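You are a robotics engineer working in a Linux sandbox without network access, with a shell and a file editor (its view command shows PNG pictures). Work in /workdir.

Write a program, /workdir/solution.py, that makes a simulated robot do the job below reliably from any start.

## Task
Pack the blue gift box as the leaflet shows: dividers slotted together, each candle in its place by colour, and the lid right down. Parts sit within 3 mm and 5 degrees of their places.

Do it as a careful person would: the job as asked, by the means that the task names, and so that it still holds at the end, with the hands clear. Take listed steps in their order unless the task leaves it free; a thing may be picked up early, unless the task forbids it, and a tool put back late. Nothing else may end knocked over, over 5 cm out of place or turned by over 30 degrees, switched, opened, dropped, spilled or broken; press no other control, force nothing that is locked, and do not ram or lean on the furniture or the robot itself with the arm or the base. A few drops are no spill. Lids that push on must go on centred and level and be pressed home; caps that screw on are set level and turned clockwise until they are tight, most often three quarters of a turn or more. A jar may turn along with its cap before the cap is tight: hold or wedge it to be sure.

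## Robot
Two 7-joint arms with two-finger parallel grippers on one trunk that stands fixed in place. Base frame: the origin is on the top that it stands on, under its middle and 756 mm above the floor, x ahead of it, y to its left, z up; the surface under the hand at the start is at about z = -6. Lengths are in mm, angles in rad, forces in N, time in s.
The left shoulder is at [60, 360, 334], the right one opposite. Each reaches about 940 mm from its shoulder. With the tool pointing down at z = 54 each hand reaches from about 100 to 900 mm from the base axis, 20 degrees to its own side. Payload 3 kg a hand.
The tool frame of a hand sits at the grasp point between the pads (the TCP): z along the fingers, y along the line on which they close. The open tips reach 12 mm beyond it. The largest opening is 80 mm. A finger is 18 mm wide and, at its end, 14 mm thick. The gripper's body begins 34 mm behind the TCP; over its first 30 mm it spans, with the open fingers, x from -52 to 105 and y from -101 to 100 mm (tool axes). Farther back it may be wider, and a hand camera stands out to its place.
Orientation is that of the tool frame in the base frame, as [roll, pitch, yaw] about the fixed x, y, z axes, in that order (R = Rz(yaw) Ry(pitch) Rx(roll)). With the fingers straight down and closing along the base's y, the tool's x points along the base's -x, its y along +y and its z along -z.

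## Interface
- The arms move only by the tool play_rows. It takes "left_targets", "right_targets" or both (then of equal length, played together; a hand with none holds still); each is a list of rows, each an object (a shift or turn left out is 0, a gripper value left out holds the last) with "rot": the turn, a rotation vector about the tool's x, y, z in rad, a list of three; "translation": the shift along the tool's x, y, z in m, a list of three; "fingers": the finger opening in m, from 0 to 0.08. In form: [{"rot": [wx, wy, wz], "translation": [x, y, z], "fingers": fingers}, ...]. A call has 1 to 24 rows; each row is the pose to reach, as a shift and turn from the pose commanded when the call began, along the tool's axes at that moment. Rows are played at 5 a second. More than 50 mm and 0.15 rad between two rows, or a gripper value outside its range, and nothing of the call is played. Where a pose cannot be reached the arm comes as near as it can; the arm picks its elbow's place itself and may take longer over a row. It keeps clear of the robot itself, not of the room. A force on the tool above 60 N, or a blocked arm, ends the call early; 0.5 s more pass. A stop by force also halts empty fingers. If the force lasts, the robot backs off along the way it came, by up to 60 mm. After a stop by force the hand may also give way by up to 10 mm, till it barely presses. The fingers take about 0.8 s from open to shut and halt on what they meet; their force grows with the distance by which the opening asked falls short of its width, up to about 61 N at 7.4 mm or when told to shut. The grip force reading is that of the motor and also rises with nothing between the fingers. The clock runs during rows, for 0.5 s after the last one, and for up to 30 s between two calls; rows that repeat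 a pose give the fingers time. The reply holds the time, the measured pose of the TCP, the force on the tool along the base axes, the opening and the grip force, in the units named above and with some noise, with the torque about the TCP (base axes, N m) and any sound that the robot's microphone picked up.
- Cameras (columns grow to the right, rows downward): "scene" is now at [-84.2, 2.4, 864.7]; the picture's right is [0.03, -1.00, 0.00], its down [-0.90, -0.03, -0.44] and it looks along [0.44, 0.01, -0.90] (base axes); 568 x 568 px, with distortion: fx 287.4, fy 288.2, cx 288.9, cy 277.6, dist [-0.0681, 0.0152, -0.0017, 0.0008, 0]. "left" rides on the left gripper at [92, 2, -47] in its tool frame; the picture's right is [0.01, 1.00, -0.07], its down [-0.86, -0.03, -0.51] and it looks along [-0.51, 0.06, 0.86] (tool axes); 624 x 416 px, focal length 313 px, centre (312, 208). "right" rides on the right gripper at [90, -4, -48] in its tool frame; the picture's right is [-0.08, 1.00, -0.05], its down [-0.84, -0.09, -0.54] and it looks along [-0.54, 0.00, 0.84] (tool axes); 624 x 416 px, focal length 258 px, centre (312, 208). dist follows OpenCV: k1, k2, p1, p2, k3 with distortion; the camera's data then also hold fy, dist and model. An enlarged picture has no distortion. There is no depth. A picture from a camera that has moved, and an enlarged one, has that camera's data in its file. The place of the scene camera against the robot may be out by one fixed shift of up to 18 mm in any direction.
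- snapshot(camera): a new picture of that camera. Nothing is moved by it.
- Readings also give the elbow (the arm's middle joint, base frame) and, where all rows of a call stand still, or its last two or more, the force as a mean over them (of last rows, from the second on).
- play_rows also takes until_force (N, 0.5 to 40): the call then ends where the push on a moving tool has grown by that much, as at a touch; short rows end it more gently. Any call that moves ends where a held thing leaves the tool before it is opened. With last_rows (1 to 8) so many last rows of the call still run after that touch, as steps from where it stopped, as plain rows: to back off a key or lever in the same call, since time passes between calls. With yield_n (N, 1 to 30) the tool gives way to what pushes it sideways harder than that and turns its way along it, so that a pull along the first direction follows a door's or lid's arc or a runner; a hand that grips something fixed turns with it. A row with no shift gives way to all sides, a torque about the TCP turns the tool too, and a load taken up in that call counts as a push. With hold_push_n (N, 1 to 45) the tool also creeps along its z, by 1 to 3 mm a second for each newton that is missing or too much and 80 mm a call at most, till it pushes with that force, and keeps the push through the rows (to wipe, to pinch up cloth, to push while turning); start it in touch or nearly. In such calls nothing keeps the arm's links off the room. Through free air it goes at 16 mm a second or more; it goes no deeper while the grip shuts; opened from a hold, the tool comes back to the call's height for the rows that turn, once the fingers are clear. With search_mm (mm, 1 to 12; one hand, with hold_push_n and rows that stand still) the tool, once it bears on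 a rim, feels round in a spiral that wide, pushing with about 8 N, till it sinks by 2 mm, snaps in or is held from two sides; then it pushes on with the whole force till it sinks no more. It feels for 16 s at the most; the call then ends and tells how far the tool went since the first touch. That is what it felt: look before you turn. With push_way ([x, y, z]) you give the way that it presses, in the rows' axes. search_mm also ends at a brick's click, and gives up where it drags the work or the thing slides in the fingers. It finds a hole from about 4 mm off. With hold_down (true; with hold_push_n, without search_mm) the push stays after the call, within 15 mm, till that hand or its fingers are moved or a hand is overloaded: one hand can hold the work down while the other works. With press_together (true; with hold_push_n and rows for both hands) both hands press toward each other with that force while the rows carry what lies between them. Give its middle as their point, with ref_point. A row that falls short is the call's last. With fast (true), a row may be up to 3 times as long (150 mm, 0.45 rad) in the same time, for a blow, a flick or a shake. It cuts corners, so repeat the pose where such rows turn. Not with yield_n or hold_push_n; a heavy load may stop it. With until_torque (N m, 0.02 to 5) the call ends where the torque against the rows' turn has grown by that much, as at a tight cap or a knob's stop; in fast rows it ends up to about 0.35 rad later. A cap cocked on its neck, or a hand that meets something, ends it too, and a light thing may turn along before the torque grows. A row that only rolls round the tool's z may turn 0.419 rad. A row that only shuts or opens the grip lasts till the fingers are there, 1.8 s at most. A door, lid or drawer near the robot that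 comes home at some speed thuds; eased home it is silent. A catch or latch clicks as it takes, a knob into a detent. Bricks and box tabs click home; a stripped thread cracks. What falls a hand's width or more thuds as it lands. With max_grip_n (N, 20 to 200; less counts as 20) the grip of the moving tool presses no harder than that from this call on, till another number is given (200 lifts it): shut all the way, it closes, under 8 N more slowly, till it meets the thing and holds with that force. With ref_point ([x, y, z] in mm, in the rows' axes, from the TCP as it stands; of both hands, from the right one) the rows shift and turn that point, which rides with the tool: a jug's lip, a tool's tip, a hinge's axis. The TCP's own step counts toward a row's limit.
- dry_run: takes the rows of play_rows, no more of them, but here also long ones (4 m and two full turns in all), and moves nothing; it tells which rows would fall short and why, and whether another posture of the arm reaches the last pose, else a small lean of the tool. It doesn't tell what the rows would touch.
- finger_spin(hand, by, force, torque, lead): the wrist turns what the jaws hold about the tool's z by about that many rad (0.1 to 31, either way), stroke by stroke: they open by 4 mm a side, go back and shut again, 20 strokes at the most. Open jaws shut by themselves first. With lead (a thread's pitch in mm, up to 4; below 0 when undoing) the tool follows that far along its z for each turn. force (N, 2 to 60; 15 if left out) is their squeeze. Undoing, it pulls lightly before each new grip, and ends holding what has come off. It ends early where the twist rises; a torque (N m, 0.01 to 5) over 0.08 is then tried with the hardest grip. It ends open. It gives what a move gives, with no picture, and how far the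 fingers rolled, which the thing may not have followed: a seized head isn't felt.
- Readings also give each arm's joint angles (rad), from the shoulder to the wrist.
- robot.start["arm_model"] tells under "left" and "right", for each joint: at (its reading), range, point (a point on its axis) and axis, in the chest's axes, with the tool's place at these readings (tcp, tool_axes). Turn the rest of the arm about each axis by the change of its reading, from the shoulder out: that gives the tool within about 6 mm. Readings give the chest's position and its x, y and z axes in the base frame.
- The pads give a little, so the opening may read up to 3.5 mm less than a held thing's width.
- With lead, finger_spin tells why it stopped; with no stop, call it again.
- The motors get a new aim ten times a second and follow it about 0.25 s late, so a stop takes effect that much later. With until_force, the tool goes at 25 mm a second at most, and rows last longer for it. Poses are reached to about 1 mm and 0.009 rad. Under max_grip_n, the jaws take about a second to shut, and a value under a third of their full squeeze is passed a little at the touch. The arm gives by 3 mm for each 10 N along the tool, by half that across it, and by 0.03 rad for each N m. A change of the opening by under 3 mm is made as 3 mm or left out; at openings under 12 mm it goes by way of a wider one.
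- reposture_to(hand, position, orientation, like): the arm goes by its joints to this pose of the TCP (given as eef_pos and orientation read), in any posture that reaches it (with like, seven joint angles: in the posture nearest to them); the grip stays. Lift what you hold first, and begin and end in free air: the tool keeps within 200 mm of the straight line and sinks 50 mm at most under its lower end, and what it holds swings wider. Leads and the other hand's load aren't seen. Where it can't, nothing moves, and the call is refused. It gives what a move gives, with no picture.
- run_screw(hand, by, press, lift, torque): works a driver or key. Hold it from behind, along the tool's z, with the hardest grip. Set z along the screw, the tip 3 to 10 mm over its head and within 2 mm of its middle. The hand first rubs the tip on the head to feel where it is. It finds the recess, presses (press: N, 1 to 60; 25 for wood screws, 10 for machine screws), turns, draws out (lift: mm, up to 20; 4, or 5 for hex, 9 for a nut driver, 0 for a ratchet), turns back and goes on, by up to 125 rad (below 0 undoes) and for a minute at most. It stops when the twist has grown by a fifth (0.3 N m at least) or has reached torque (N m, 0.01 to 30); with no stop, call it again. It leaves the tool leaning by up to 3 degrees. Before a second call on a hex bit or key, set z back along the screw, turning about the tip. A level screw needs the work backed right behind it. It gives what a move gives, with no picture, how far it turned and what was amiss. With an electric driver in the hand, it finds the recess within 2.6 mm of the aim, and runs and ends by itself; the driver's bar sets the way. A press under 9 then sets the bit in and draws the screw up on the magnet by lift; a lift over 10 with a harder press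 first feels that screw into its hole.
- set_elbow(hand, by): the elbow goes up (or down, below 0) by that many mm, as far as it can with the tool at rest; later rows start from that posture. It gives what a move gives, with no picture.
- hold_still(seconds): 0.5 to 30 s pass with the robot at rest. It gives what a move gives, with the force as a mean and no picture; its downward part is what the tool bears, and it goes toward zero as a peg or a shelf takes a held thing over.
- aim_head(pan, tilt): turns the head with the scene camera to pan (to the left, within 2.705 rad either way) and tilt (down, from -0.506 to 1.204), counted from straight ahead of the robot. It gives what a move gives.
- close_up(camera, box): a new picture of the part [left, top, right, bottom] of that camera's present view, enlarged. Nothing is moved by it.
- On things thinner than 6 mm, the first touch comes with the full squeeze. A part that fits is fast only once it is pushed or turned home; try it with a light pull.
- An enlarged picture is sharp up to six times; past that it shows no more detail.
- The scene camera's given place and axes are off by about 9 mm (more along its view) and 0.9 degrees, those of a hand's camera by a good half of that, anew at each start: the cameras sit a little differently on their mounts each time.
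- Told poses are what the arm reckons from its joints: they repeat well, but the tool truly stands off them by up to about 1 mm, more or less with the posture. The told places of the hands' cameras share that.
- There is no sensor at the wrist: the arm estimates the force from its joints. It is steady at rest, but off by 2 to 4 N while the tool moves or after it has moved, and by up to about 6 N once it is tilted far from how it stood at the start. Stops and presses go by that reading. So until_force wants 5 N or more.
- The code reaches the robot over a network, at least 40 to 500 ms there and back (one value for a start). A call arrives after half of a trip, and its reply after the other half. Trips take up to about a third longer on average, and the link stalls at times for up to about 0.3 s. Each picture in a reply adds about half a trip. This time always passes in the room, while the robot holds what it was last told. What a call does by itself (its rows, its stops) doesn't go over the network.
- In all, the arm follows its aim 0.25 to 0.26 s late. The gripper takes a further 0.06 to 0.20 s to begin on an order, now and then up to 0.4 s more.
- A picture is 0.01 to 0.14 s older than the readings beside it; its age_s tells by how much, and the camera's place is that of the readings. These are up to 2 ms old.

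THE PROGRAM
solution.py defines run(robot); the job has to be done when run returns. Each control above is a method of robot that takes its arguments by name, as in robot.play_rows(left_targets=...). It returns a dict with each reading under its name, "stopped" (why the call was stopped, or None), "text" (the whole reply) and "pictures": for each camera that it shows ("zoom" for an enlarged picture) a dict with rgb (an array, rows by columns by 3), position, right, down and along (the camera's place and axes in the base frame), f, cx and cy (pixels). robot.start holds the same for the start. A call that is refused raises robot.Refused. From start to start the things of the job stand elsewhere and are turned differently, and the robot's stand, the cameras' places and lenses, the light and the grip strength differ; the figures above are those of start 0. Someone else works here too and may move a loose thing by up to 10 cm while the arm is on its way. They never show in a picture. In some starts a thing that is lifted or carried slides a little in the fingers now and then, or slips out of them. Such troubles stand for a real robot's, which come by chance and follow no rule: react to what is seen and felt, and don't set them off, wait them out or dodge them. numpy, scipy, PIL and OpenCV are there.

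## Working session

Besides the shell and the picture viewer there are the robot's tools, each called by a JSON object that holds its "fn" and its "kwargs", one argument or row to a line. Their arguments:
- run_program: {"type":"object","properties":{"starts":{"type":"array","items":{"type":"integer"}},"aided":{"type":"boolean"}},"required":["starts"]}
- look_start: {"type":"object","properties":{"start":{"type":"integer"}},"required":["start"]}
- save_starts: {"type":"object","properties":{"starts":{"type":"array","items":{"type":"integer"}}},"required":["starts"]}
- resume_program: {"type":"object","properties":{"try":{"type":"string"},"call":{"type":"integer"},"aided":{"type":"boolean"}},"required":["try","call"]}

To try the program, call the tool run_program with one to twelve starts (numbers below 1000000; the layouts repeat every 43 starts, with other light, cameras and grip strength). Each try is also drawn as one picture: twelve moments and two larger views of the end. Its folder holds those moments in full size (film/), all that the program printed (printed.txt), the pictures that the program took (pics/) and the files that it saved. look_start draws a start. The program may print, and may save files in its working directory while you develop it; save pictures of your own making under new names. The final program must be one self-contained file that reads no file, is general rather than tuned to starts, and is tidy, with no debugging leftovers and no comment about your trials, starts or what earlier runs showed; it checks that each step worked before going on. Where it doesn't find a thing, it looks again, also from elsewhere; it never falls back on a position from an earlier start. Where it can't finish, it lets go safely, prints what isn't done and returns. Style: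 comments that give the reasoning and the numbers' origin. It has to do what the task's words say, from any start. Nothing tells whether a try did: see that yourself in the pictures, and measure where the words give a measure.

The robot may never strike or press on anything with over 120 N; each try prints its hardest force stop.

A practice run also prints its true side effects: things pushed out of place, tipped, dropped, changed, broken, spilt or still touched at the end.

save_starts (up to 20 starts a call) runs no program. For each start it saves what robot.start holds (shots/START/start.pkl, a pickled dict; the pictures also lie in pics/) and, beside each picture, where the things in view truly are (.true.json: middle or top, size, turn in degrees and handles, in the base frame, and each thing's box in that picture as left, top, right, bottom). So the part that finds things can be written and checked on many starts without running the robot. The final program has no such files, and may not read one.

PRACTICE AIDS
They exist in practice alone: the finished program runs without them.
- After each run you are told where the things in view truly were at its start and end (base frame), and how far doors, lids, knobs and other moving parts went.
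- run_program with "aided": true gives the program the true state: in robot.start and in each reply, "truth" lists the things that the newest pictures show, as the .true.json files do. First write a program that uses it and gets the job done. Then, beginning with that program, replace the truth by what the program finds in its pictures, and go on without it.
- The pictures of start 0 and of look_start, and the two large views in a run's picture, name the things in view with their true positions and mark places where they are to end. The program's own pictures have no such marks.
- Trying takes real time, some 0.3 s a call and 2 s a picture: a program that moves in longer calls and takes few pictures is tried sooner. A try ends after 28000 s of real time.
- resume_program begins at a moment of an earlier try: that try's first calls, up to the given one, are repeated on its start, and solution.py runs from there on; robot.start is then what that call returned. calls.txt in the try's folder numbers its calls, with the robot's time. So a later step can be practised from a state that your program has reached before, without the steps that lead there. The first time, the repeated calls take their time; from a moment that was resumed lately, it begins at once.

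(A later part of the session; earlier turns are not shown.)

```bash
cd /workdir && head -c 29000 dev/p6_job.py
```

```text
# ------------------------------------------------------------------- grips

HOVER = 75   # how far short of a grip the hand stops to look: the part then fills its picture
CARRY = 95   # a carried part's foot over the bench: 20 mm over the lid's bow, the highest part

Grip = collections.namedtuple("Grip", "drawback tool width")  # the tool's pose is in the part's frame
Reach = collections.namedtuple("Reach", "cost arm frame grip opening posture")  # of a part at `frame`


@functools.cache
def likenesses(shape):
    """The turns after which a part is the same."""
    count = 24 if isinstance(shape, Candle) else 2
    return [turn(Z * 2 * np.pi * k / count) for k in range(count)]


def packing_grips(shape):
    """The grips from above that a part can be packed with, upright or tilted along the fingers'
    faces. The tips reach 15 mm down: a candle stands 16 mm out of the box."""
    scale = Thing.set_scale
    if shape is LID:
        points, width = [(0, 0, LID_TOP * scale + 14)], 18 * scale   # by the knot: it is too wide for the jaws
    elif shape is LONG:
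        points, width = [(x * scale, 0, CARD * scale - 3) for x in (0, -42, 42, -52, 52)], 2
    elif shape is SHORT:
        points, width = [(x, 0, CARD * scale - 3) for x in (-15, 15, -27, 27)], 2   # beside the long one that it crosses
    else:
        points, width = [(0, 0, WAX * scale - 1.5)], 2 * WAX_RADIUS * scale
    return [Grip(4 * abs(tilt) + abs(point[0]) / 25, shift(*point) @ DOWN @ turn(Y * tilt), width)
            for tilt in np.linspace(-1, 1, 11) for point in points]


def side_grips(part):
    """Grips on a candle from its side: across it, less deep where it lies low, or by its two ends,
    clear of the wick. The gripper's body, 34 mm behind the TCP, stays off it."""
    if not isinstance(part.shape, Candle):
        return []
    scale = part.scale
    grips = [Grip(0.5 + short / 8 + abs(height - 28) / 20, shift(side * short, 0, height * scale) @ DOWN @ turn(Y * side * tilt),
                  2 * WAX_RADIUS * scale)
             for tilt in np.pi / 2 + np.linspace(-0.92, 0.92, 9) for side in (1, -1) for height in (42, 34, 24, 14, 6) for short in (3, 8)]
    grips += [Grip(3, shift(side * 15, 0, WAX / 2 * scale) @ DOWN @ turn(Y * side * np.pi / 2), WAX * scale) for side in (1, -1)]
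    return [grip for grip in grips if carry(inv(grip.tool), part.shape.rows[:, :3] * scale)[:, 2].min() > -31]


def backed(tool, by):
    return tool @ shift(0, 0, -by)


def raised(tool, by):
    return shift(0, 0, by) @ tool


class Planner:
    """Chooses hand, grip and postures for a part. Costs are as in Chain.strain: under 2 is easy."""

    def __init__(self, bench, part, room=1.0):
        self.bench, self.part, self.room = bench, part, room  # the least gap between hand and things, in mm
        self.others, self.all = bench.solids(part), bench.solids()

    def reach(self, arm, frames, grip, opening, way, limit):
        """The easiest way to have a grip, or its like, on the part at one of the frames;
        `way(tool, mm)` leads away from there. None if all cost more than the limit."""
        frames = np.array([frame @ same for frame in frames for same in likenesses(self.part.shape)]).reshape(-1, 4, 4)
        frames = frames[(frames @ grip.tool)[:, 2, 2] < -0.2]
        rooms = np.full(len(frames), np.inf)
        for by in (0, 12, 30, HOVER):
            if len(frames):
                rooms = np.minimum(rooms, arm.hand_room(way(frames @ grip.tool, by), self.others, opening))
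                frames, rooms = frames[rooms > self.room], rooms[rooms > self.room]
        best = None
        for frame, room in zip(frames, rooms):
            tool = frame @ grip.tool
            cost = 3 * np.exp(-room / 3) + 2 * arm.failures_near(tool)
            if cost + 0.3 < limit:
                strain, posture = arm.plan([way(tool, HOVER), tool], self.all)
                if cost + strain < limit:
                    limit = cost + strain
                    best = Reach(limit, arm, frame, grip, opening, posture)
        return best

    def take(self, arm, grip, limit):
        return (self.reach(arm, [self.part.frame], grip, grip.width + 16, backed, limit)
                or self.reach(arm, [self.part.frame], grip, grip.width + 10, backed, limit))

    def put(self, arm, grip, frames, limit=12):
        return self.reach(arm, frames, grip, max(13, grip.width + 6), raised, limit)

    def move(self, grips, frames):
        """(take, put): how one hand can take the part and put it at one of the frames, or None."""
        best, limit = None, 20
        for grip, arm in itertools.product(sorted(grips, key=lambda grip: grip.drawback), self.bench.rig.arms.values()):
            # A hand that reaches far across drives the other arm from its own ground.
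            outlay = grip.drawback + (min(0, arm.side * self.part.middle[1]) / 140) ** 2
            take = outlay + 1.5 < limit and self.take(arm, grip, limit - outlay - 1)
            put = take and self.put(arm, grip, frames, limit - outlay - take.cost)
            if put:
                best, limit = (take, put), outlay + take.cost + put.cost
        return best

    def standing(self):
        return [flat(*place) for place in self.bench.clearings]

    def lying(self):
        """Frames for a candle lying in a clearing, its wick away from the robot or to a side."""
        rest = shift(-WAX / 2 * self.part.scale, 0, WAX_RADIUS * self.part.scale) @ turn(Y * np.pi / 2)
        return [flat(*place, yaw) @ rest for place in self.bench.clearings for yaw in (-1.6, -0.8, 0, 0.8, 1.6)]


# ----------------------------------------------------------------- the job

TRIES = 5  # setbacks in a row after which the job is given up


class Step:
    """One part's seat, as a pose in the box's frame, and the leaflet's picture that shows it."""

    def __init__(self, picture, shape, x, y, z, yaw=0.0):
        self.picture, self.shape, self.part = picture, shape, None
        self.seat = flat(*np.multiply([x * PITCH, y * PITCH, z], Thing.set_scale), yaw)


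class Packer:
    def __init__(self, robot):
        self.rig = Rig(robot)
        self.bench = Bench(self.rig)
        self.arms = list(self.rig.arms.values())
        self.calibrated, self.steps = [], []

    # Going about

    def go(self, arm, tool, posture):
        """Goes to a pose; if the other arm is in the way, that one makes room."""
        try:
            arm.travel(tool, posture, self.bench.solids())
        except Blocked:
            self.park(arm.other, arm.body(posture))
            arm.travel(tool, posture, self.bench.solids())

    def go_to_any(self, arm, tools, keep_off=NO_SPHERES):
        """Goes to the first of the poses that can be held with ease. Returns whether it did."""
        solids, beside = self.bench.solids(), np.r_[arm.other.body(), keep_off]
        for tool in tools:
            if arm.hand_room(tool, solids, 80) > 15:
                cost, posture = arm.plan([tool], solids, beside + [0, 0, 0, ELBOW_ROOM - 20])
                if cost < 6 and apart(arm.body(posture), beside) > ELBOW_ROOM:
                    with contextlib.suppress(Blocked):
                        arm.travel(tool, posture, solids)
                        return True
        return False

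    def park(self, arm, keep_off=NO_SPHERES):
        """High on its own side: out of the head's sight, with its own camera looking round its foot."""
        places = itertools.product((330, 480, 620), (320, 450), range(520, 200, -50))
        if not self.go_to_any(arm, [flat(x, arm.side * y, z, -arm.side * 2.2) @ DOWN for z, x, y in places], keep_off):
            raise Blocked(f"the {arm.name} arm can't get out of the way")

    def withdraw(self, arm):
        """The hands may start close to the wall and the leaflet: up and straight back comes first."""
        arm.line(raised(arm.aim, max(0, 330 - arm.aim[2, 3])), 40)
        arm.line(shift(min(0, 400 - arm.aim[0, 3]), 0, 0) @ arm.aim, 40)

    def nearer_arm(self, point):
        return max(self.arms, key=lambda arm: (not arm.part, arm.side * point[1]))

    # Finding things

    def overview(self, arm, point):
        """Looks over the bench round a point with a hand's camera."""
        yaws = -arm.side * np.array([2.2, 1.6, 0.8, 0])
        if self.go_to_any(arm, [arm.looking(point, yaw, 380) for yaw in yaws]):
            self.bench.review(self.bench.look(arm.name), around(point, 200))

    def search(self, found):
        """Looks from one place after another, until `found()`."""
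        bench = self.bench
        for arm in sorted(self.arms, key=lambda arm: -arm.side * arm.tool[1, 3]):
            self.park(arm)
        for arm in self.arms:
            if bench.leaflet.trust < SURE:
                (_, y0), (x1, y1) = bench.half(arm.side)
                zone = [[x1 - 250, y0], [x1, y1]]
                bench.seek(bench.look("scene", margin([[x1 - 100, y, 130] for y in (y0, y1)], 170)), zone, [LEAFLET])
        for arm in self.arms:
            bench.survey(arm.side)
        for arm in self.arms:
            if not found():
                bench.review(bench.look(arm.name), bench.half(arm.side))
        bench.find_cloth()
        for x, y in ((200, 330), (330, 60), (480, 380), (130, 100), (300, 520)):
            for arm in self.arms:
                if not found():
                    self.overview(arm, np.array([x, arm.side * y, bench.height]))

    def sighting(self, camera):
        """A view of the box, with the box fitted to that view alone."""
        bench = self.bench
        view = bench.look(camera, margin(bench.box.corners, 30))
        guesses = Chart(view, around(bench.box.middle, 50), 2.5, 1.1 * BOX.radius).guesses(
            BOX, flat(0, 0, bench.height, yaw_of(bench.box.frame) - 0.12), 0.24)
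        for _, frame in sorted(guesses, key=lambda guess: -guess[0])[:3]:
            box = Thing(BOX, frame)
            if (fit([view], box, bench.hiders(bench.box), 8, 0.02) or 0) >= LIKELY:
                return [(camera, view, box)]
        return []

    def calibrate(self, arm):
        """The box is looked at from three sides, from afar and aslant: the turns show where the
        camera sits on the hand, the distances show the box's true size."""
        sightings = []
        for yaw, distance, tilt in ((2.4, 200, 0), (0.8, 200, 0), (-0.8, 200, 0), (0.8, 220, 0.45),
                                    (0.8, 340, 0), (1.6, 340, -0.4)):
            if self.go_to_any(arm, [arm.looking(self.bench.box.middle, -arm.side * (yaw + more), distance + farther, tilt)
                                    for farther in (0, 60, 120) for more in (0, -0.3, 0.3)]):
                sightings += self.sighting(arm.name)
            if len(sightings) == 1:  # already nearer the truth than the scene camera's guess
                self.bench.box.frame = flat(*sightings[0][2].frame[:3, 3], yaw_of(sightings[0][2].frame))
        if len(sightings) < 5:
            raise Trouble(f"the {arm.name} camera didn't see enough of the box")
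        self.bench.calibrate(sightings + self.sighting("scene"))

    def find(self, things):
        """Looks for lost things until one is found: where each was last, then everywhere."""
        def found():
            return any(thing.trust for thing in things)

        for thing in things:
            if not found() and thing.middle[0] > 50:
                self.overview(self.nearer_arm(thing.middle), np.r_[thing.middle[:2], self.bench.height])
        if not found():
            self.search(found)
        if not found():
            raise Trouble(f"no {things[0].shape.name} was found")

    def find_wick(self, candle):
        """Looks at a lying candle square from its side, where both of its ends show."""
        arm, bench = self.nearer_arm(candle.middle), self.bench
        tools = [arm.looking(candle.middle, yaw + candle.tries, distance, tilt)
                 for yaw in np.arange(0, 6.2, 0.3) for distance, tilt in ((210, 0.3), (280, 0))]
        tools.sort(key=lambda tool: abs((tool @ arm.mount)[:3, 2] @ candle.frame[:3, 2]))
        if not self.go_to_any(arm, tools):
            self.park(arm.other)
            self.go_to_any(arm, tools)
        view = bench.look(arm.name, margin(candle.corners, 25))
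        if not bench.refit([view], candle, 10, 0.03):
            bench.lose(candle)
            raise Trouble(f"the {candle.shape.name} isn't where it was")
        if not bench.find_wick(view, candle):
            raise Trouble(f"the {candle.shape.name}'s wick doesn't show")

    def prepare(self):
        """Calibrates the cameras, finds the things and lists the leaflet's steps."""
        bench = self.bench
        for arm in self.arms:
            if arm not in self.calibrated:
                if not bench.box.trust:
                    self.search(lambda: bench.box.trust)
                self.calibrate(arm)
                self.calibrated.append(arm)
                self.park(arm)
        for thing in bench.known(bench.box):
            thing.trust = 0.0  # they were placed by cameras that weren't yet calibrated
        self.search(lambda: all(thing.trust for thing in bench.things if thing.shape not in (LONG, SHORT)))
        colours = bench.read_leaflet("scene")
        if not colours or not bench.rack.trust:
            raise Trouble("the leaflet couldn't be read" if bench.rack.trust else "the rack wasn't found")
        bench.fill_rack()
        bench.find_board()
        for arm in self.arms:
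            view = bench.look("scene", list(itertools.product(*bench.half(arm.side).T, [bench.height])))
            for thing in bench.known(bench.box, bench.leaflet):
                if not thing.holder and arm.side * thing.middle[1] > 0:
                    bench.refit([view], thing, 4)
        cells = itertools.product((0.5, -0.5), (-1, 0, 1))
        self.steps = [Step(2, LONG, 0, 0, FLOOR), *(Step(3, SHORT, x, 0, FLOOR, np.pi / 2) for x in (-0.5, 0.5)),
                      *(Step(4, CANDLES[colour], x, y, FLOOR) for colour, (y, x) in zip(colours, cells)),
                      Step(5, LID, 0, 0, LEDGE)]

    # Taking

    def sight(self, arm, part, whole):
        """Measures a part with the camera of the hand that is coming for it; in a whole picture,
        its neighbours too. Returns how far it is from where it was thought to be."""
        bench, before = self.bench, part.corners
        thing = part.holder or part
        view = bench.look(arm.name, None if whole else margin(thing.corners, 12))
        if not bench.refit([view], thing, 10 if whole else 4):
            bench.lose(thing)
            return np.inf
        if whole:
            for other in bench.known(thing, bench.leaflet):
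                if not other.holder and np.linalg.norm(other.middle - part.middle) < 160:
                    bench.refit([view], other, 8)
            bench.review(view, around(part.middle, 150))
        return np.linalg.norm(part.corners - before, axis=1).max()

    def take(self, part, reach):
        """Picks a part up and lifts it to carrying height."""
        arm, bench = reach.arm, self.bench
        grip = inv(part.frame) @ reach.frame @ reach.grip.tool
        arm.fingers(reach.opening)
        with arm.trying(part.frame @ grip):
            self.go(arm, backed(part.frame @ grip, HOVER), reach.posture)
        # The first look corrects the scene camera's guess, the second shows whether it has been moved since.
        for whole, allowed, nearer in ((True, 20, 40), (False, 6, 25)):
            if self.sight(arm, part, whole) > allowed:
                raise Trouble(f"the {part.shape.name} isn't where it was")
            tool = part.frame @ grip
            if arm.hand_room(tool, bench.solids(part), reach.opening) < -1:
                raise Trouble(f"there is no room for that grip on the {part.shape.name}")
            with arm.trying(tool):
                if not arm.reaches(tool):
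                    raise Trouble(f"the {arm.name} arm can't reach the {part.shape.name} that way")
                arm.glide(backed(tool, nearer), 10)
        with arm.trying(tool):
            if arm.line(tool, 4, until_force=9):
                raise Trouble(f"the fingers met something on the way to the {part.shape.name}")
            arm.fingers(0, max_grip_n=40)
            arm.take_hold(part, reach.grip.width)
        arm.lift(bench.height + CARRY)

    # Putting down

    def post_watch(self, part, put, keep_off=NO_SPHERES):
        """Sends the idle hand to where its camera sees the part go in, from low down and across
        the working hand's own line of sight. Returns whether it got there."""
        bench, watcher = self.bench, put.arm.other
        frame = raised(put.frame, 20)
        worker = carry_spheres(frame @ put.grip.tool, hand_spheres(put.opening, put.arm.mount))
        spots = carry(Thing(part.shape, frame).scaled, part.shape.rows[::3, :3])

        def worth(tool):
            eye = (tool @ watcher.mount)[:3, 3]
            across = abs(unit((eye - frame[:3, 3]) * [1, 1, 0]) @ (frame @ put.grip.tool)[:3, 1])
            hidden = screened(worker, spots, eye) | cuts(bench.hiders(part), spots, eye - spots)
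            return 0.4 * across - hidden.mean() - np.linalg.norm((tool - watcher.tool)[:3, 3]) / 3000

        tools = [watcher.looking(bench.box.middle + 30 * Z, -watcher.side * yaw, distance, tilt)
                 for tilt, distance in ((-0.5, 330), (-0.35, 380), (-0.5, 430)) for yaw in np.arange(0.4, 2.9, 0.3)]
        return self.go_to_any(watcher, sorted(tools, key=worth, reverse=True), np.r_[keep_off, put.arm.body(put.posture)])

    def measure(self, cameras, part, guesses, pivot, spread):
        """Measures the box and a part together in two cameras, so that what the cameras' poses err
        by drops out. The part is sought round each guess in turn, from which it may have moved
        about the pivot by `spread`, until one fits well in both. Returns its support."""
        bench, box = self.bench, self.bench.box
        views = [bench.look(camera, margin(np.r_[box.corners, part.corners], 12)) for camera in cameras]
        box_frame, camera_frame, results = box.frame, views[1].frame, []
        for guess in guesses:
            def setter(x, guess=guess):
                bench.move(box, box_frame @ flat(*x[:4]))
                part.frame = pivot @ twist(x[4:10]) @ inv(pivot) @ guess
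                views[1].frame = about(box_frame[:3, 3], twist(x[10:])) @ camera_frame

            x = adjust(list(itertools.product(views, (box, part))), setter,
                       [5, 5, 1, 0.05] + spread + [1.5] * 3 + [0.004] * 3, 5, bench.hiders)
            trusts = [trust for view in views if (trust := support([view], part, bench.hiders(part))) is not None] or [0]
            results.append((np.mean(trusts), functools.partial(setter, x)))
            if min(trusts) > LIKELY:
                break
        trust, restore = max(results, key=lambda result: result[0])
        restore()
        if (support(views, box, bench.hiders(box)) or 1) < GONE:
            box.trust = 0.0
            raise Trouble("the box isn't where it was")
        return trust

    def measure_held(self, arm, cameras):
        """Measures how the part sits in the fingers: it can slide and swivel between their faces."""
        arm.check_hold()
        slips = [shift(0, 0, -drop) @ arm.tool @ shift(side, 0, 0) @ turn(Y * swivel)
                 for side, swivel in ((0, 0), (0, 0.2), (0, -0.2), (6, 0), (-6, 0)) for drop in (0, 5, -4)]
        trust = self.measure(cameras, arm.part, [slip @ inv(arm.grip) for slip in slips], arm.tool, [3, 0.7, 3, 0.01, 0.1, 0.01])
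        arm.grip = inv(arm.part.frame) @ arm.tool
        return trust

    def lower(self, arm, frame, force):
        """Lowers the held part toward a frame, and returns how many mm it stays short. A stop by
        force makes the hand give way, so the last 4 mm are a plain push, against the arm's own
        spring of 0.3 mm for each newton."""
        arm.check_hold()
        home = raised(arm.aim, (frame - arm.part.frame)[2, 3])
        if not arm.line(raised(home, 4), 2, until_force=8):
            arm.line(raised(home, -0.3 * force), 1.5)
        arm.check_hold()
        return (arm.part.frame - frame)[2, 3]

    def insert(self, step, put, watched):
        """Brings the held part over its seat, lines it up by sight and pushes it home."""
        arm, part, bench, box = put.arm, put.arm.part, self.bench, self.bench.box
        seat = inv(box.frame) @ put.frame
        self.go(arm, raised(put.frame @ arm.grip, CARRY - seat[2, 3]), put.posture)
        cameras = arm.name, arm.other.name if watched or self.post_watch(part, put) else "scene"
        depth = RIM * part.scale - seat[2, 3]
        for height in (30, 5):
            arm.glide(raised(box.frame @ seat @ arm.grip, depth + height), 8)
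            self.measure_held(arm, cameras)
        # The lid has half a millimetre of play on the lip; the other parts have funnels or 3 mm.
        arm.settle(raised(box.frame @ seat @ arm.grip, depth + 4), 0.25 if part.shape is LID else 0.6)
        if self.lower(arm, box.frame @ seat, 25 if part.shape is LID else 7) > 3:
            raise Trouble(f"the {part.shape.name} caught on an edge")
        arm.let_go(put.opening)
        self.inspect(step, part, cameras)

    def inspect(self, step, part, cameras):
        """Counts a step as done if its part is seen to sit within the task's 3 mm and 5 degrees."""
        box = self.bench.box
        if self.measure(cameras, part, [box.frame @ step.seat, part.frame], shift(*part.middle), [2, 2, 2, 0.03, 0.03, 0.05]) < GONE:
            part.trust = 0.0
            raise Trouble(f"the {part.shape.name} doesn't show in its seat")
        seats = [box.frame @ step.seat @ same for same in likenesses(part.shape)]
        miss = min((untwist(inv(seat) @ part.frame) for seat in seats), key=lambda miss: abs(miss[5]))
        print("miss", (miss * [1, 1, 1, 57, 57, 57]).round(1))
        step.part, part.holder = part, box

    def set_down(self, put):
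        """Sets the held part down in a clearing."""
        arm, part = put.arm, put.arm.part
        self.go(arm, raised(put.frame @ arm.grip, HOVER), put.posture)
        arm.check_hold()
        if self.bench.refit([self.bench.look(arm.name, margin(part.corners, 15))], part, 6, 0.05):
            arm.grip = inv(part.frame) @ arm.tool
        arm.glide(raised(put.frame @ arm.grip, 25), 8)
        if self.lower(arm, put.frame, 3) > 4:
            raise Trouble(f"the {part.shape.name} met something on the way down")
        arm.let_go(put.opening)

    # The whole

    def due(self):
        """The open steps of the leaflet's earliest picture that has any."""
        steps = [step for step in self.steps if not step.part]
        return [step for step in steps if step.picture == steps[0].picture]

    def seats(self, part):
        return [self.bench.box.frame @ step.seat for step in self.due() if step.shape is part.shape]

    def fetch(self):
        """Takes a part that is due. One that can't be packed as it lies is taken so that it can
        be stood up, or failing that laid down, in a clearing. Returns the plan for putting it."""
        bench = self.bench
        parts = [thing for thing in bench.things if thing.holder is not bench.box and self.seats(thing)]
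        least = min(part.tries for part in parts)
        parts = [part for part in parts if part.tries < least + 2]  # a stubborn one waits for the others
        self.find([part.holder or part for part in parts])
        # Lying ones come last, when their neighbours are out of the way.
        part = min(parts, key=lambda part: (not part.trust, not part.upright, part.middle[1] < 0, -part.middle[0]))
        part.tries += 1
        if isinstance(part.shape, Candle) and not part.upright:
            self.find_wick(part)
        planner = Planner(bench, part)
        plan = planner.move(packing_grips(part.shape), self.seats(part))
        watched = plan and self.post_watch(part, plan[1], plan[0].arm.body(plan[0].posture))
        if not plan:
            bench.find_clearings()
            plan = planner.move(side_grips(part), planner.standing()) or planner.move(side_grips(part), planner.lying())
        if not plan:
            raise Trouble(f"no grip on the {part.shape.name} is within reach")
        self.take(part, plan[0])
        return plan[0].arm, watched and [plan[1].frame]

    def deliver(self, arm, watched_seat=None):
        """Packs the held part if its grip allows, else sets it down for a new grip."""
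        part, planner, grip = arm.part, Planner(self.bench, arm.part, -1), Grip(0, arm.grip, arm.width)
        put = planner.put(arm, grip, watched_seat or self.seats(part))
        if put:
            step = min(self.due(), key=lambda step: np.linalg.norm((self.bench.box.frame @ step.seat - put.frame)[:3, 3]))
            with arm.trying(put.frame @ arm.grip):
                return self.insert(step, put, watched_seat)
        if not self.bench.clearings:
            self.bench.find_clearings()
        put = planner.put(arm, grip, planner.standing()) or planner.put(arm, grip, planner.lying())
        if not put:
            raise Trouble(f"the {part.shape.name} can't be put anywhere as it is held")
        with arm.trying(put.frame @ arm.grip):
            return self.set_down(put)

    def advance(self):
        self.find([self.bench.box])
        holding = [(arm,) for arm in self.arms if arm.part]
        self.deliver(*(holding[0] if holding else self.fetch()))

    def recover(self):
        """After a setback: notes what has left the fingers, and brings the hands into free air."""
        for arm in self.arms:
            if arm.part:
                with contextlib.suppress(Trouble):
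                    arm.lift(self.bench.height + CARRY)
            if not arm.part and arm.tool[2, 3] < self.bench.height + CARRY:
                arm.fingers(min(80, arm.gap + 12))
                arm.line(backed(arm.aim, HOVER), 10)

    def work(self):
        for arm in self.arms:
            self.withdraw(arm)
        setbacks = 0
        while (self.due() or not self.steps) and setbacks < TRIES:
            open_steps = sum(not step.part for step in self.steps)
            try:
                self.advance() if self.steps else self.prepare()
            except Trouble as trouble:
                print(f"Setback: {trouble}.")
                self.recover()
            setbacks = setbacks + 1 if sum(not step.part for step in self.steps) == open_steps else 0
        for arm in self.arms:
            self.park(arm)


def run(robot):
    Packer(robot).work()
```

```bash
cd /workdir && cat dev/dbg.py && cat dev/rec.py && cat dev/t9.py && cat dev/replay.py && cat dev/t11.py && ls runs | tail -30 && nproc && free -g
```

```text
# ======================= development wrapper (not part of the final program)
import pickle as _pk, time as _time, traceback as _tb
np.set_printoptions(precision=2, suppress=True, linewidth=200)
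_S = dict(n=0, t=0, truth=[], out=0)
_LOG = open('log.txt', 'w'); _print = print
def print(*a):
    _print(*a, file=_LOG, flush=True)
    if str(a[0]).startswith(('Setback', 'END', 'CRASH', 'TROUBLE', 'Not', 'Done', 'The')) and (_S['out'] < 8 or not str(a[0]).startswith('Setback')):
        _S['out'] += 1; _print('#%d' % _S['n'], *[str(x)[:700 if a[0] == 'CRASH' else 90] for x in a])
def _true(part):
    name = {'box': 'gift box', 'lid': 'gift box lid', 'rack': 'divider board'}.get(part.shape.name, part.shape.name.replace('candle', 'votive'))
    mid = carry(part.scaled, [0, 0, {'lid': 31.9, 'box': 17.05}.get(part.shape.name, 28 if 'candle' in part.shape.name else 15.45)])
    T = [t for t in _S['truth'] if t['name'] == name and 'centre' in t]
    if not T: return ''
    t = min(T, key=lambda t: np.linalg.norm(mid - t['centre']))
    return ' ERR%s tilt %s' % ((mid - t['centre']).round(1), t.get('tilt'))
class _Rec:
    def __init__(s, robot): s.r, s.start, s.Refused, s.log = robot, robot.start, robot.Refused, []
    def __getattr__(s, name):
        def f(**kw):
            _S['n'] += 1
            try: rep = getattr(s.r, name)(**kw)
            except s.Refused as e:
                s.log.append((name, kw, str(e))); print('#%d REFUSED' % _S['n'], name, e, {k: np.round(v, 2).tolist() for k, v in kw.items() if k in ('position', 'like')}); raise
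            s.log.append((name, kw, dict(rep, pictures={c: {k: v for k, v in p.items() if k != 'rgb'} for c, p in rep.get('pictures', {}).items()})))
            _S['t'] = rep.get('time', _S['t'])
            if rep.get('truth'): _S['truth'] = list(rep['truth'].values()) if isinstance(rep['truth'], dict) else rep['truth']
            extra = [l for l in rep['text'].split('\n') if 'heard' in l]
            if 'zoom' in rep.get('pictures', {}): _S['rgb'] = np.asarray(rep['pictures']['zoom']['rgb'])
            if (rep.get('stopped') and 'as much as was asked' not in rep['stopped']) or extra: print('#%d' % _S['n'], name, 'STOP', str(rep.get('stopped'))[:110], extra)
            return rep
        return f
def _fmt(a):
    if isinstance(a, Thing): return '%s@%s' % (a.shape.name, a.middle.round())
    if isinstance(a, (Arm, Shape)): return a.name
    if isinstance(a, Reach): return 'R(%s %.1f o%.0f)' % (a.arm.name, a.cost, a.opening)
    if isinstance(a, np.ndarray): return str((untwist(a) * [1, 1, 1, 57.3, 57.3, 57.3]).round(1)) if a.shape == (4, 4) else str(a.round(1)) if a.size < 8 else '.'
    if isinstance(a, (tuple, list)): return '(' + ','.join(map(_fmt, a)) + ')'
    if isinstance(a, float): return '%.2f' % a
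    return str(a) if isinstance(a, (str, int, bool, type(None), np.bool_)) else '.'
def _spy(cls, name, after=None, args=True):
    old = getattr(cls, name, None)
    if old is None: return
    def new(self, *a, **k):
        pre = ' '.join(map(_fmt, a)) if args else ''
        try:
            try: r = old(self, *a, **k)
            finally: _flush(getattr(self, 'bench', self))
        except Trouble as e:
            if not getattr(e, 'shown', 0): print('#%d t%.0f %s %s !! %s' % (_S['n'], _S['t'], name, pre, e)); e.shown = 1
            raise
        print('#%d t%.0f %s %s ->' % (_S['n'], _S['t'], name, pre), after(self, r, *a) if after else _fmt(r))
        return r
    setattr(cls, name, new)
_V = []
_look = Bench.look
def _look2(self, camera, points=None):
    v = _look(self, camera, points); v.n = _S['n']; v.rgb = _S['rgb']; v.camera = camera; _V.append(v); _W.append(v); del _V[:-6]; return v
_W = []
def _flush(bench):
    while _W:
        v = _W.pop(); im = np.ascontiguousarray(v.rgb[..., ::-1])
        cv2.imwrite('r%03d.jpg' % v.n, im, [1, 92])
        for t in bench.known():
            rows = facing_edges(t, v.eye)[1]
            for p in v.project(rows[v.shows(rows[:, :3], bench.hiders(t)), :3]):
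                cv2.circle(im, tuple(int(x) for x in np.round(p * 8)), 5, (0, 0, 255), -1, cv2.LINE_AA, 3)
        cv2.imwrite('o%03d.jpg' % v.n, im, [1, 92])
Bench.look = _look2
def _meas(self, r, arm, cameras, *a):
    b = self.bench; part = arm.part
    return '%s box %s grip %s sup %s gap %.1f %s' % (part.shape.name, _fmt(b.box.frame), _fmt(inv(arm.tool) @ part.frame @ turn(Z * (yaw_of(arm.tool @ DOWN) - yaw_of(part.frame))) @ DOWN), _fmt([support([v], t, b.hiders(t)) for t in (b.box, part) for v in _V[-2:]]), arm.gap, cameras[1] + _true(part))
_spy(Packer, 'measure_held', _meas, False)
def _plan(self, r, *a):
    if not r: return '%s NONE' % _fmt(self.part)
    t, p = r
    return '%s %s d%.1f take %.1f(%.0f deg) put %.1f(%.0f deg) w%.0f' % (_fmt(self.part), t.arm.name, t.grip.drawback, t.cost, np.degrees(np.arccos(-(t.frame @ t.grip.tool)[2, 2] * .99999)), p.cost, np.degrees(np.arccos(-(p.frame @ p.grip.tool)[2, 2] * .99999)), t.grip.width)
_spy(Planner, 'move', _plan, False)
_spy(Packer, 'search', lambda s, r, *a: '; '.join('%s %.2f%s' % (_fmt(t), t.trust, '' if t.frame[2, 2] > .9 else ' LYING') for t in s.bench.things), False)
_spy(Packer, 'calibrate', lambda s, r, arm: '%s scene %s scale %.4f box %s' % (_fmt(s.bench.corrections[arm.name]), _fmt(s.bench.corrections['scene']), Thing.set_scale, _fmt(s.bench.box.frame)))
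_spy(Packer, 'sight', lambda s, r, arm, part, *a: _fmt(r) + _true(part))
_spy(Packer, 'inspect', lambda s, r, step, part, *a: _true(part) + ' sup ' + _fmt([support([v], part, s.bench.hiders(part)) for v in _V[-2:]]), False)
for _n in ('set_down', 'find_wick', 'hand_over', 'press', 'rescue'): _spy(Packer, _n)
_spy(Packer, 'lower', lambda s, r, arm, *a: '%.1f F%s' % (r, arm.read('ft_force')), False)
_spy(Bench, 'find_board', lambda s, r: len(s.board))
_spy(Bench, 'find_clearings', lambda s, r: _fmt(s.clearings))
_spy(Bench, 'read_leaflet')
_run = run
def run(robot):
    rec = _Rec(robot); t0 = _time.process_time()
    try: _run(rec)
    except Trouble as e: print('TROUBLE', e)
    except Exception: print('CRASH', _tb.format_exc()[-700:])
    finally:
        if type(robot).__name__ != 'Fake': _pk.dump((dict(robot.start), rec.log), open('rec.pkl', 'wb'))
        print('END calls %d sim %.0f s cpu %.0f s' % (_S['n'], _S['t'], _time.process_time() - t0))
import pickle,sys,numpy as np
np.set_printoptions(precision=2,suppress=True,linewidth=200)
sys.path.insert(0,'/workdir/dev')
from replay import find
start,log=pickle.load(open(find(sys.argv[1])+'/rec.pkl','rb'))
a,b=int(sys.argv[2]),int(sys.argv[3])
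for n in range(a,min(b,len(log))+1):
    name,kw,rep=log[n-1]
    if isinstance(rep,str): print(n,name,'REFUSED',rep); continue
    h=kw.get('hand') or kw.get('camera') or ('left' if 'left_targets' in kw else 'right')
    if name in('close_up',): print(n,name,h); continue
    if name=='dry_run': print(n,name,rep['text'][:400]); continue
    rows=kw.get(h+'_targets'); o={k:v for k,v in kw.items() if not k.endswith('targets') and k not in('hand','like','orientation','position')}
    print(n,name,h,(len(rows),{k:np.round(np.array(v)*(1000 if k!='rot' else 1),2).tolist() for k,v in rows[-1].items()}) if rows else np.round(kw.get('position',0)),o,'->',np.array(rep[h+'_eef_pos']),'F',np.array(rep[h+'_ft_force']),'gap',rep[h+'_finger_gap'],'q',np.array(rep[h+'_joint angles']),str(rep['stopped'])[:90])
    if len(sys.argv)>4: print('   ',rep['text'][:int(sys.argv[4])])
# offline planner check on true layouts
exec(open('/workdir/dev/off.py').read())
for f in ('p5_bench','p6_job'): exec(open(f'/workdir/dev/{f}.py').read())
L=pickle.load(open('/workdir/dev/layouts.pkl','rb'))
def setup(s):
    class R: start=pickle.load(open(f'/workdir/shots/{s}/start.pkl','rb'))
    P=Packer(R); b=P.bench; T=L[s]; g=lambda n:[t for t in T if t['name']==n]
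    Thing.set_scale=sc=g('gift box')[0]['size'][0]/149.; b.height=g('gift box')[0]['foot_top_z'][0]
    def put(th,t,d=0):
        th.trust=1; th.frame=flat(*t['centre'][:2],t['foot_top_z'][0],np.radians(t['yaw']+d))
        if t['tilt']>45: th.frame=flat(*t['centre'],np.radians(t['yaw']+90))@turn(Y*np.pi/2)@shift(0,0,-28*sc)
    put(b.box,g('gift box')[0]); put(b.lid,g('gift box lid')[0])
    if g('gift box leaflet'): put(b.leaflet,g('gift box leaflet')[0])
    put(b.things[4],g('long divider')[0])
    for th,t in zip(b.things[5:7],g('short divider')): put(th,t)
    b.rack.trust=1; b.rack.frame=b.things[5].frame@shift(0,0,-2.6); b.fill_rack()
    if not b.leaflet.trust: b.leaflet.trust=1; b.leaflet.frame=flat(640,-300,0,-1.57)
    for c,sh in CANDLES.items():
        for th,t in zip([t for t in b.things if t.shape is sh],g(c+' votive')): put(th,t)
    for t in g('lid board'): b.board=moved(flat(*t['centre'],np.radians(t['yaw'])),[block(-np.array(t['size'])/2-[3,3,1],np.array(t['size'])/2+[3,3,1])])
    b.find_cloth(); b.look=lambda *a:b.first_view; b.find_clearings()
    cells = itertools.product((0.5, -0.5), (-1, 0, 1))
    P.steps=[Step(2, LONG, 0, 0, FLOOR), *(Step(3, SHORT, x, 0, FLOOR, np.pi / 2) for x in (-0.5, 0.5)),*(Step(4, CANDLES[colour], x, y, FLOOR) for colour, (y, x) in zip('yellow cream purple purple cream yellow'.split(), cells)),Step(5, LID, 0, 0, LEDGE)]
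    for a in P.arms:
        for z,y in itertools.product((330,480),range(520,200,-50)):
            t=flat(320,a.side*y,z,-a.side*2.2)@DOWN; c,q=a.plan([t],b.solids())
            if c<6 and a.hand_room(t,b.solids(),80)>15: break
        P.rig.readings.update({a.name+'_joint angles':q,a.name+'_eef_pos':t[:3,3],a.name+'_orientation':Rotation.from_matrix(t[:3,:3]).as_euler('xyz')})
    return P
def desc(pl):
    if not pl: return 'NONE'
    t,p=pl; return '%s d%.1f take %.1f(%.0f°) put %.1f(%.0f°) w%.0f'%(t.arm.name[0],t.grip.drawback,t.cost,np.degrees(np.arccos(-(t.frame@t.grip.tool)[2,2])),p.cost,np.degrees(np.arccos(-(p.frame@p.grip.tool)[2,2])),t.grip.width)
if __name__=='__main__':
  for s in map(int,sys.argv[1:]):
    P=setup(s); b=P.bench; out=[]; T0=time.time()
    while P.due():
        parts=[t for t in b.known() if t.holder is not b.box and P.seats(t)]
        part=min(parts, key=lambda part: (not part.trust, not part.upright, part.middle[1] < 0, -part.middle[0]))
        t0=time.time(); pl=Planner(b,part); plan=pl.move(packing_grips(part.shape),P.seats(part))
        tag='%s(%.0f,%.0f)'%(part.shape.name[:4],*part.middle[:2])
        if plan:
            if plan[0].cost+plan[1].cost+plan[0].grip.drawback>6.5 or plan[0].arm.side*part.middle[1]<-270: out.append(tag+' '+desc(plan))
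        else:
            for flip in (0,1)[:2-part.upright]:
                t0=time.time(); part.frame=part.frame@(shift(0,0,WAX*part.scale)@turn(X*np.pi) if flip else np.eye(4))
                p1=pl.move(side_grips(part),pl.standing()); k='stand'
                if not p1:
                    p1=pl.move(side_grips(part),pl.lying()); k='lay'
                    if p1:
                        f=part.frame; part.frame=p1[1].frame; k='lay[then '+desc(Planner(b,part).move(side_grips(part),pl.standing()))+']'; part.frame=f
                out.append('%s wick%.0f %s %s %.0fs'%(tag,np.degrees(np.arctan2(part.frame[1,2],part.frame[0,2])),k,desc(p1),time.time()-t0))
        fr=plan[1].frame if plan else P.seats(part)[0]
        step=min(P.due(),key=lambda step: np.linalg.norm((b.box.frame@step.seat-fr)[:3,3])); step.part=part; part.holder=b.box; part.frame=fr
    print(s,'%.0fs'%(time.time()-T0),[c[:2].astype(int).tolist() for c in b.clearings],'\n    '+'\n    '.join(out),flush=True)
"""replay(run) -> fake robot that gives back the recorded replies"""
import pickle,glob,numpy as np,sys
from PIL import Image
class End(BaseException): pass
class Fake:
    replay=True
    class Refused(Exception): pass
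    def __init__(s,run,upto=10**9):
        s.run=run; s.start,s.log=pickle.load(open(run+'/rec.pkl','rb')); s.i=0; s.upto=upto
        s.pics=sorted(glob.glob(run+'/pics/*_zoom.png'),key=lambda f:int(f.split('/')[-1].split('_')[0])); s.k=0
    def __getattr__(s,name):
        def f(**kw):
            if s.i>=min(len(s.log),s.upto): raise End()
            n,k,rep=s.log[s.i]; s.i+=1
            if n!=name or k.get('camera')!=kw.get('camera'): print('DIVERGED at',s.i,n,name); raise End()
            if isinstance(rep,str): raise s.Refused(rep)
            rep=dict(rep)
            if 'zoom' in rep['pictures']: rep['pictures']={'zoom':dict(rep['pictures']['zoom'],rgb=np.array(Image.open(s.pics[s.k]).convert('RGB')))}; s.k+=1
            return rep
        return f
def find(tag): return sorted(glob.glob(f'/workdir/runs/{tag}' if '_' in tag else f'/workdir/runs/*_start{tag}'))[-1]
import sys,io,contextlib,os
sys.path.insert(0,'/workdir/dev')
from replay import *
run_=find(sys.argv[1]); N=int(sys.argv[2])
src=open(run_+'/sol.py').read().split('# ======================= development')[0]
exec(src)
np.set_printoptions(precision=2,suppress=True,linewidth=200)
F=Fake(run_,N); P=Packer(F)
old=support
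def support(views,thing,hiders=()):
    r=old(views,thing,hiders)
    if F.i>=N:
        print(thing.shape.name,thing.middle,r,[old([v],thing,hiders) for v in views])
        for v in views:
            for c,sp in thing.shape.patches.items():
                sp=carry(thing.scaled,sp); print(likeness(v.colours(sp),c),v.shows(sp,hiders))
    return r
try: P.work()
except End: pass
012_start3
013_start3
014_start3
015_start0
015_start1
015_start2
015_start3
016_start2
017_start2
018_start0
018_start1
018_start2
018_start3
019_start10
019_start11
019_start13
019_start15
019_start16
019_start17
019_start4
019_start5
019_start6
019_start7
019_start8
019_start9
020_start7
021_start11
021_start15
022_start11
022_start15
2
               total        used        free      shared  buff/cache   available
Mem:               3           0           3           0           0           3
Swap:              0           0           0
```

View /workdir/start0/pics/000_scene.png

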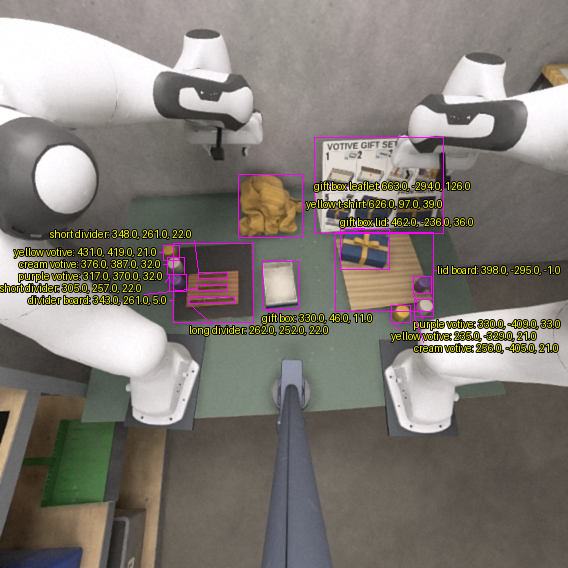

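```bash
cd /workdir && cat dev/off.py | head -20; cat dev/t12.py; ls shots | tr '\n' ' '; cat runs/019_start13/log.txt | cut -c1-220 | tail -42
```

```text
import pickle,glob,time,sys
for _f in ('p1_geom','p2_arm','p3_sight','p4_parts'): exec(open(f'/workdir/dev/{_f}.py').read())
np.set_printoptions(precision=2,suppress=True,linewidth=200)
from PIL import Image
def load(path):
    D=pickle.load(open(path+'/log.pkl','rb'))
    class R: start=D['start']
    rig=Rig(R); V=[]
    for e in D['log']:
        rig.readings.update(e['rd']); T=told_pose(e['pic'])
        b=np.vstack([a.body() for a in rig.arms.values()]+[a.column for a in rig.arms.values()]+[POLE[:3]])
        b=b[np.linalg.norm(b[:,:3]-T[:3,3],axis=1)>b[:,3]+10]
        v=View(e['pic'],np.eye(4),b); v.camera=e['cam']; v.rgb=e['pic']['rgb']; v.tag=e['tag']; v.zoom=e['zoom']; v.rd=e['rd']; v.tool=rig.arms[e['cam']].tool if e['cam']!='scene' else None; V.append(v)
    return V,D['truth'],rig
RUNS=sorted(glob.glob('/workdir/runs/00[78]_start*'),key=lambda s:int(s.split('start')[-1]))
def draw(v,things,reach=1.5,hiders=[],k=1):
    im=cv2.resize(v.rgb,None,fx=k,fy=k,interpolation=cv2.INTER_CUBIC).copy()
    for t in things:
        tr=trace(v,t,hiders+[s for o in things if o is not t for s in o.solids],reach); m=misses(v,t,tr)
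        for p,ok,mm in zip(v.project(carry(t.scaled,tr[0])),tr[3],m):
exec(open('/workdir/dev/off.py').read())
for f in ('p5_bench','p6_job'): exec(open(f'/workdir/dev/{f}.py').read())
for s in range(31):
    class R: start=pickle.load(open(f'/workdir/shots/{s}/start.pkl','rb'))
    b=Packer(R).bench; r=cv2.minAreaRect(b.outline); f=b.fence
    print(s,np.round(r[0]),np.round(sorted(r[1])),round((r[2]+45)%90-45,1),'left edge at x=0: %.0f right at x=0: %.0f far: %.0f'%(-f[1][0,3]/f[1][0,1]-15,-f[2][0,3]/f[2][0,1]+15,-f[0][0,3]/f[0][0,0]+20), 'elbows',np.round(R.start['left_elbow']),np.round(R.start['left_eef_pos']))
P=pickle.load(open('runs/020_start7/p.pkl','rb'))
def ray(p,u,v):
    q=cv2.undistortPoints(np.array([[[u,v]]],float),lens_matrix(p),distortion(p))[0,0]; F=told_pose(p)@twist(np.array([16,.3,10.5,0,.2/57,-1.1/57]))
    return F[:3,3],F[:3,:3]@np.r_[q,1]
for name,i,u,v,z in (('table corner',0,229/.85,457/.85,-6),('table edge',0,303/.85,453/.85,-6),('far post foot',2,(1143-964)/.85,308/.85,-756),('far post foot',3,250/.85,(940-482)/.85,-756)):
    o,d=ray(P[i],u,v); print(name,o+d*(z-o[2])/d[2])
for u,v in ((300,5),(328,5),(272,290),(292,290),(256,440),(268,440),(270,270),(5,268)):
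    o,d=ray(P[0],u/.85,v/.85); print(u,v,[(o+d*(y-o[1])/d[1]).round() for y in (540,570)])
0 1 10 11 12 13 14 15 16 17 18 19 2 20 21 22 23 24 25 26 27 28 29 3 30 4 5 6 7 8 9 #236 t378 sight left cream candle@[ 243. -271.   29.] True -> 0.73 ERR[ 0.2 -0.1 -0.6] tilt 0
Setback: there is no room for that grip on the cream candle.
#236 t378 move  -> cream candle@[ 243. -270.   29.] left d0.0 take 0.4(0 deg) put 2.3(0 deg) w39
#240 t386 sight left cream candle@[ 243. -270.   29.] True -> 0.34 ERR[-0.1 -0.2 -0.7] tilt 0
#243 t388 sight left cream candle@[ 243. -270.   29.] False -> 0.85 ERR[ 0.8 -0.3 -0.7] tilt 0
#254 t405 measure_held  -> cream candle box [346.2  51.5  -5.5   0.   -0.  -24.9] grip [-1.4  0.1 46.1 -0.2 -0.9  0. ] sup (0.86,0.88,0.70,0.92) gap 39.5 right ERR[ 0.4 -0.7 -0.2] tilt 0
#257 t408 measure_held  -> cream candle box [346.3  51.7  -5.4   0.   -0.  -24.9] grip [-0.6 -0.1 46.4 -0.1  0.4 -0. ] sup (0.90,0.87,0.77,None) gap 39.5 right ERR[ 1.1  0.1 -0.5] tilt 1
#263 t421 lower  -> 0.6 F[-2.   0.3  8.1]
miss [ 0.3  0.3 -0.   0.  -0.4  0.1]
#268 t427 inspect  ->  ERR[ 0.6 -0.8 -1. ] tilt 0 sup (0.89,0.92)
#268 t427 move  -> yellow candle@[ 237. -399.   19.] right d3.2 take 1.7(46 deg) put 2.7(46 deg) w39
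#272 t437 sight right yellow candle@[ 237. -399.   19.] True -> 13.23 ERR[ 0.1 -0.8 -0.6] tilt 0
#275 t439 sight right yellow candle@[ 241. -405.   29.] False -> 0.47 ERR[-0.2 -0.5 -0.7] tilt 0
#286 t456 measure_held  -> yellow candle box [346.2  50.6  -5.    0.   -0.  -25.2] grip [-32.8   0.3  33.5  -0.4 -45.3   0.1] sup (0.78,0.94,1.00,None) gap 39.0 left ERR[-0.5 -1.1 -0.7] tilt 0
#289 t458 measure_held  -> yellow candle box [346.3  50.7  -5.1   0.   -0.  -25.2] grip [-33.5   0.4  33.8  -0.7 -45.3   0.3] sup (0.88,0.93,1.00,None) gap 39.0 left ERR[-0.3 -0.9 -1.5] tilt 1
#293 t468 lower  -> -0.3 F[-2.3 -0.1  8.2]
miss [ 1.7  0.7 -0.5 -0.  -0.8 -0.3]
#298 t474 inspect  ->  ERR[ 0.8 -0.4 -0.8] tilt 0 sup (0.74,0.82)
#298 t474 move  -> purple candle@[ 202. -344.   29.] left d1.6 take 4.7(23 deg) put 2.9(23 deg) w39
#305 t489 sight left purple candle@[ 202. -344.   29.] True -> 1.61 ERR[-0.9  0.1 -0.7] tilt 0
#308 t492 sight left purple candle@[ 201. -343.   29.] False -> 0.21 ERR[-0.9 -0.1 -0.6] tilt 0
#322 t516 measure_held  -> purple candle box [345.9  52.8  -5.    0.   -0.  -24.8] grip [17.9 -0.6 44.1 -0.3 21.1  0.1] sup (0.91,0.81,0.60,0.79) gap 39.5 right ERR[-0.1  0.7 -1. ] tilt 0
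#325 t520 measure_held  -> purple candle box [345.7  52.9  -4.8   0.   -0.  -24.7] grip [18.   0.1 42.1 -0.5 21.3 -0. ] sup (0.79,0.85,0.68,0.67) gap 39.5 right ERR[0.4 0.6 0.4] tilt 2
#328 t528 lower  -> 10.1 F[-1.8 -1.7 -2.5]
Setback: the purple candle caught on an edge.
#334 t543 measure_held  -> purple candle box [345.   52.1  -5.1   0.   -0.  -24.7] grip [18.   0.1 43.6 -0.7 21.9 -0.1] sup (0.90,0.82,0.59,0.77) gap 39.5 right ERR[-1.4  0.4 -1.1] tilt 2
#337 t545 measure_held  -> purple candle box [345.   52.   -5.1   0.   -0.  -24.7] grip [18.4 -0.2 44.  -0.5 23.4 -0.1] sup (0.89,0.85,0.65,0.77) gap 39.5 right ERR[-1.6  0.  -1.7] tilt 1
#340 t553 lower  -> 7.7 F[-1.4 -1.8 -2.4]
Setback: the purple candle caught on an edge.
#346 t560 measure_held  -> purple candle box [345.2  51.9  -5.3   0.   -0.  -24.7] grip [18.4  0.  43.5 -0.5 22.9 -0.1] sup (0.89,0.83,0.63,0.71) gap 39.5 right ERR[-0.6 -0.4 -1.1] tilt 1
#349 t563 measure_held  -> purple candle box [345.   52.   -5.3   0.   -0.  -24.7] grip [18.6 -0.2 44.1 -0.3 23.6 -0.1] sup (0.90,0.84,0.64,0.74) gap 39.5 right ERR[-1.5 -0.3 -1.3] tilt 0
#352 t571 lower  -> 8.1 F[-0.8 -2.1 -1.4]
Setback: the purple candle caught on an edge.
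#360 t585 measure_held  -> purple candle box [345.6  52.6  -4.9   0.   -0.  -24.8] grip [18.2  0.1 43.4 -0.4 21.8  0. ] sup (0.82,0.82,0.62,0.83) gap 39.5 right ERR[ 0.2  1.  -0.7] tilt 0
#363 t588 measure_held  -> purple candle box [345.8  52.7  -5.    0.   -0.  -24.7] grip [17.7  0.1 42.9 -0.5 20.6 -0. ] sup (0.84,0.85,0.65,0.67) gap 39.5 right ERR[-0.2  0.2  0. ] tilt 1
#368 t598 lower  -> 10.1 F[ 0.9 -1.8 -1. ]
Setback: the purple candle caught on an edge.
#374 t605 measure_held  -> purple candle box [345.8  52.7  -5.    0.   -0.  -24.8] grip [18.3  0.3 43.5 -0.6 20.7 -0.1] sup (0.81,0.82,0.59,0.82) gap 39.5 right ERR[ 0.2 -0.1 -0.6] tilt 3
#377 t608 measure_held  -> purple candle box [345.7  52.9  -5.    0.   -0.  -24.7] grip [17.8  0.3 43.1 -0.6 20.5 -0.1] sup (0.84,0.85,0.70,0.71) gap 39.5 right ERR[-0.2  0.9  0.2] tilt 3
#384 t620 lower  -> 10.0 F[ 0.3 -2.4 -0.6]
Setback: the purple candle caught on an edge.
END calls 389 sim 634 s cpu 109 s
```

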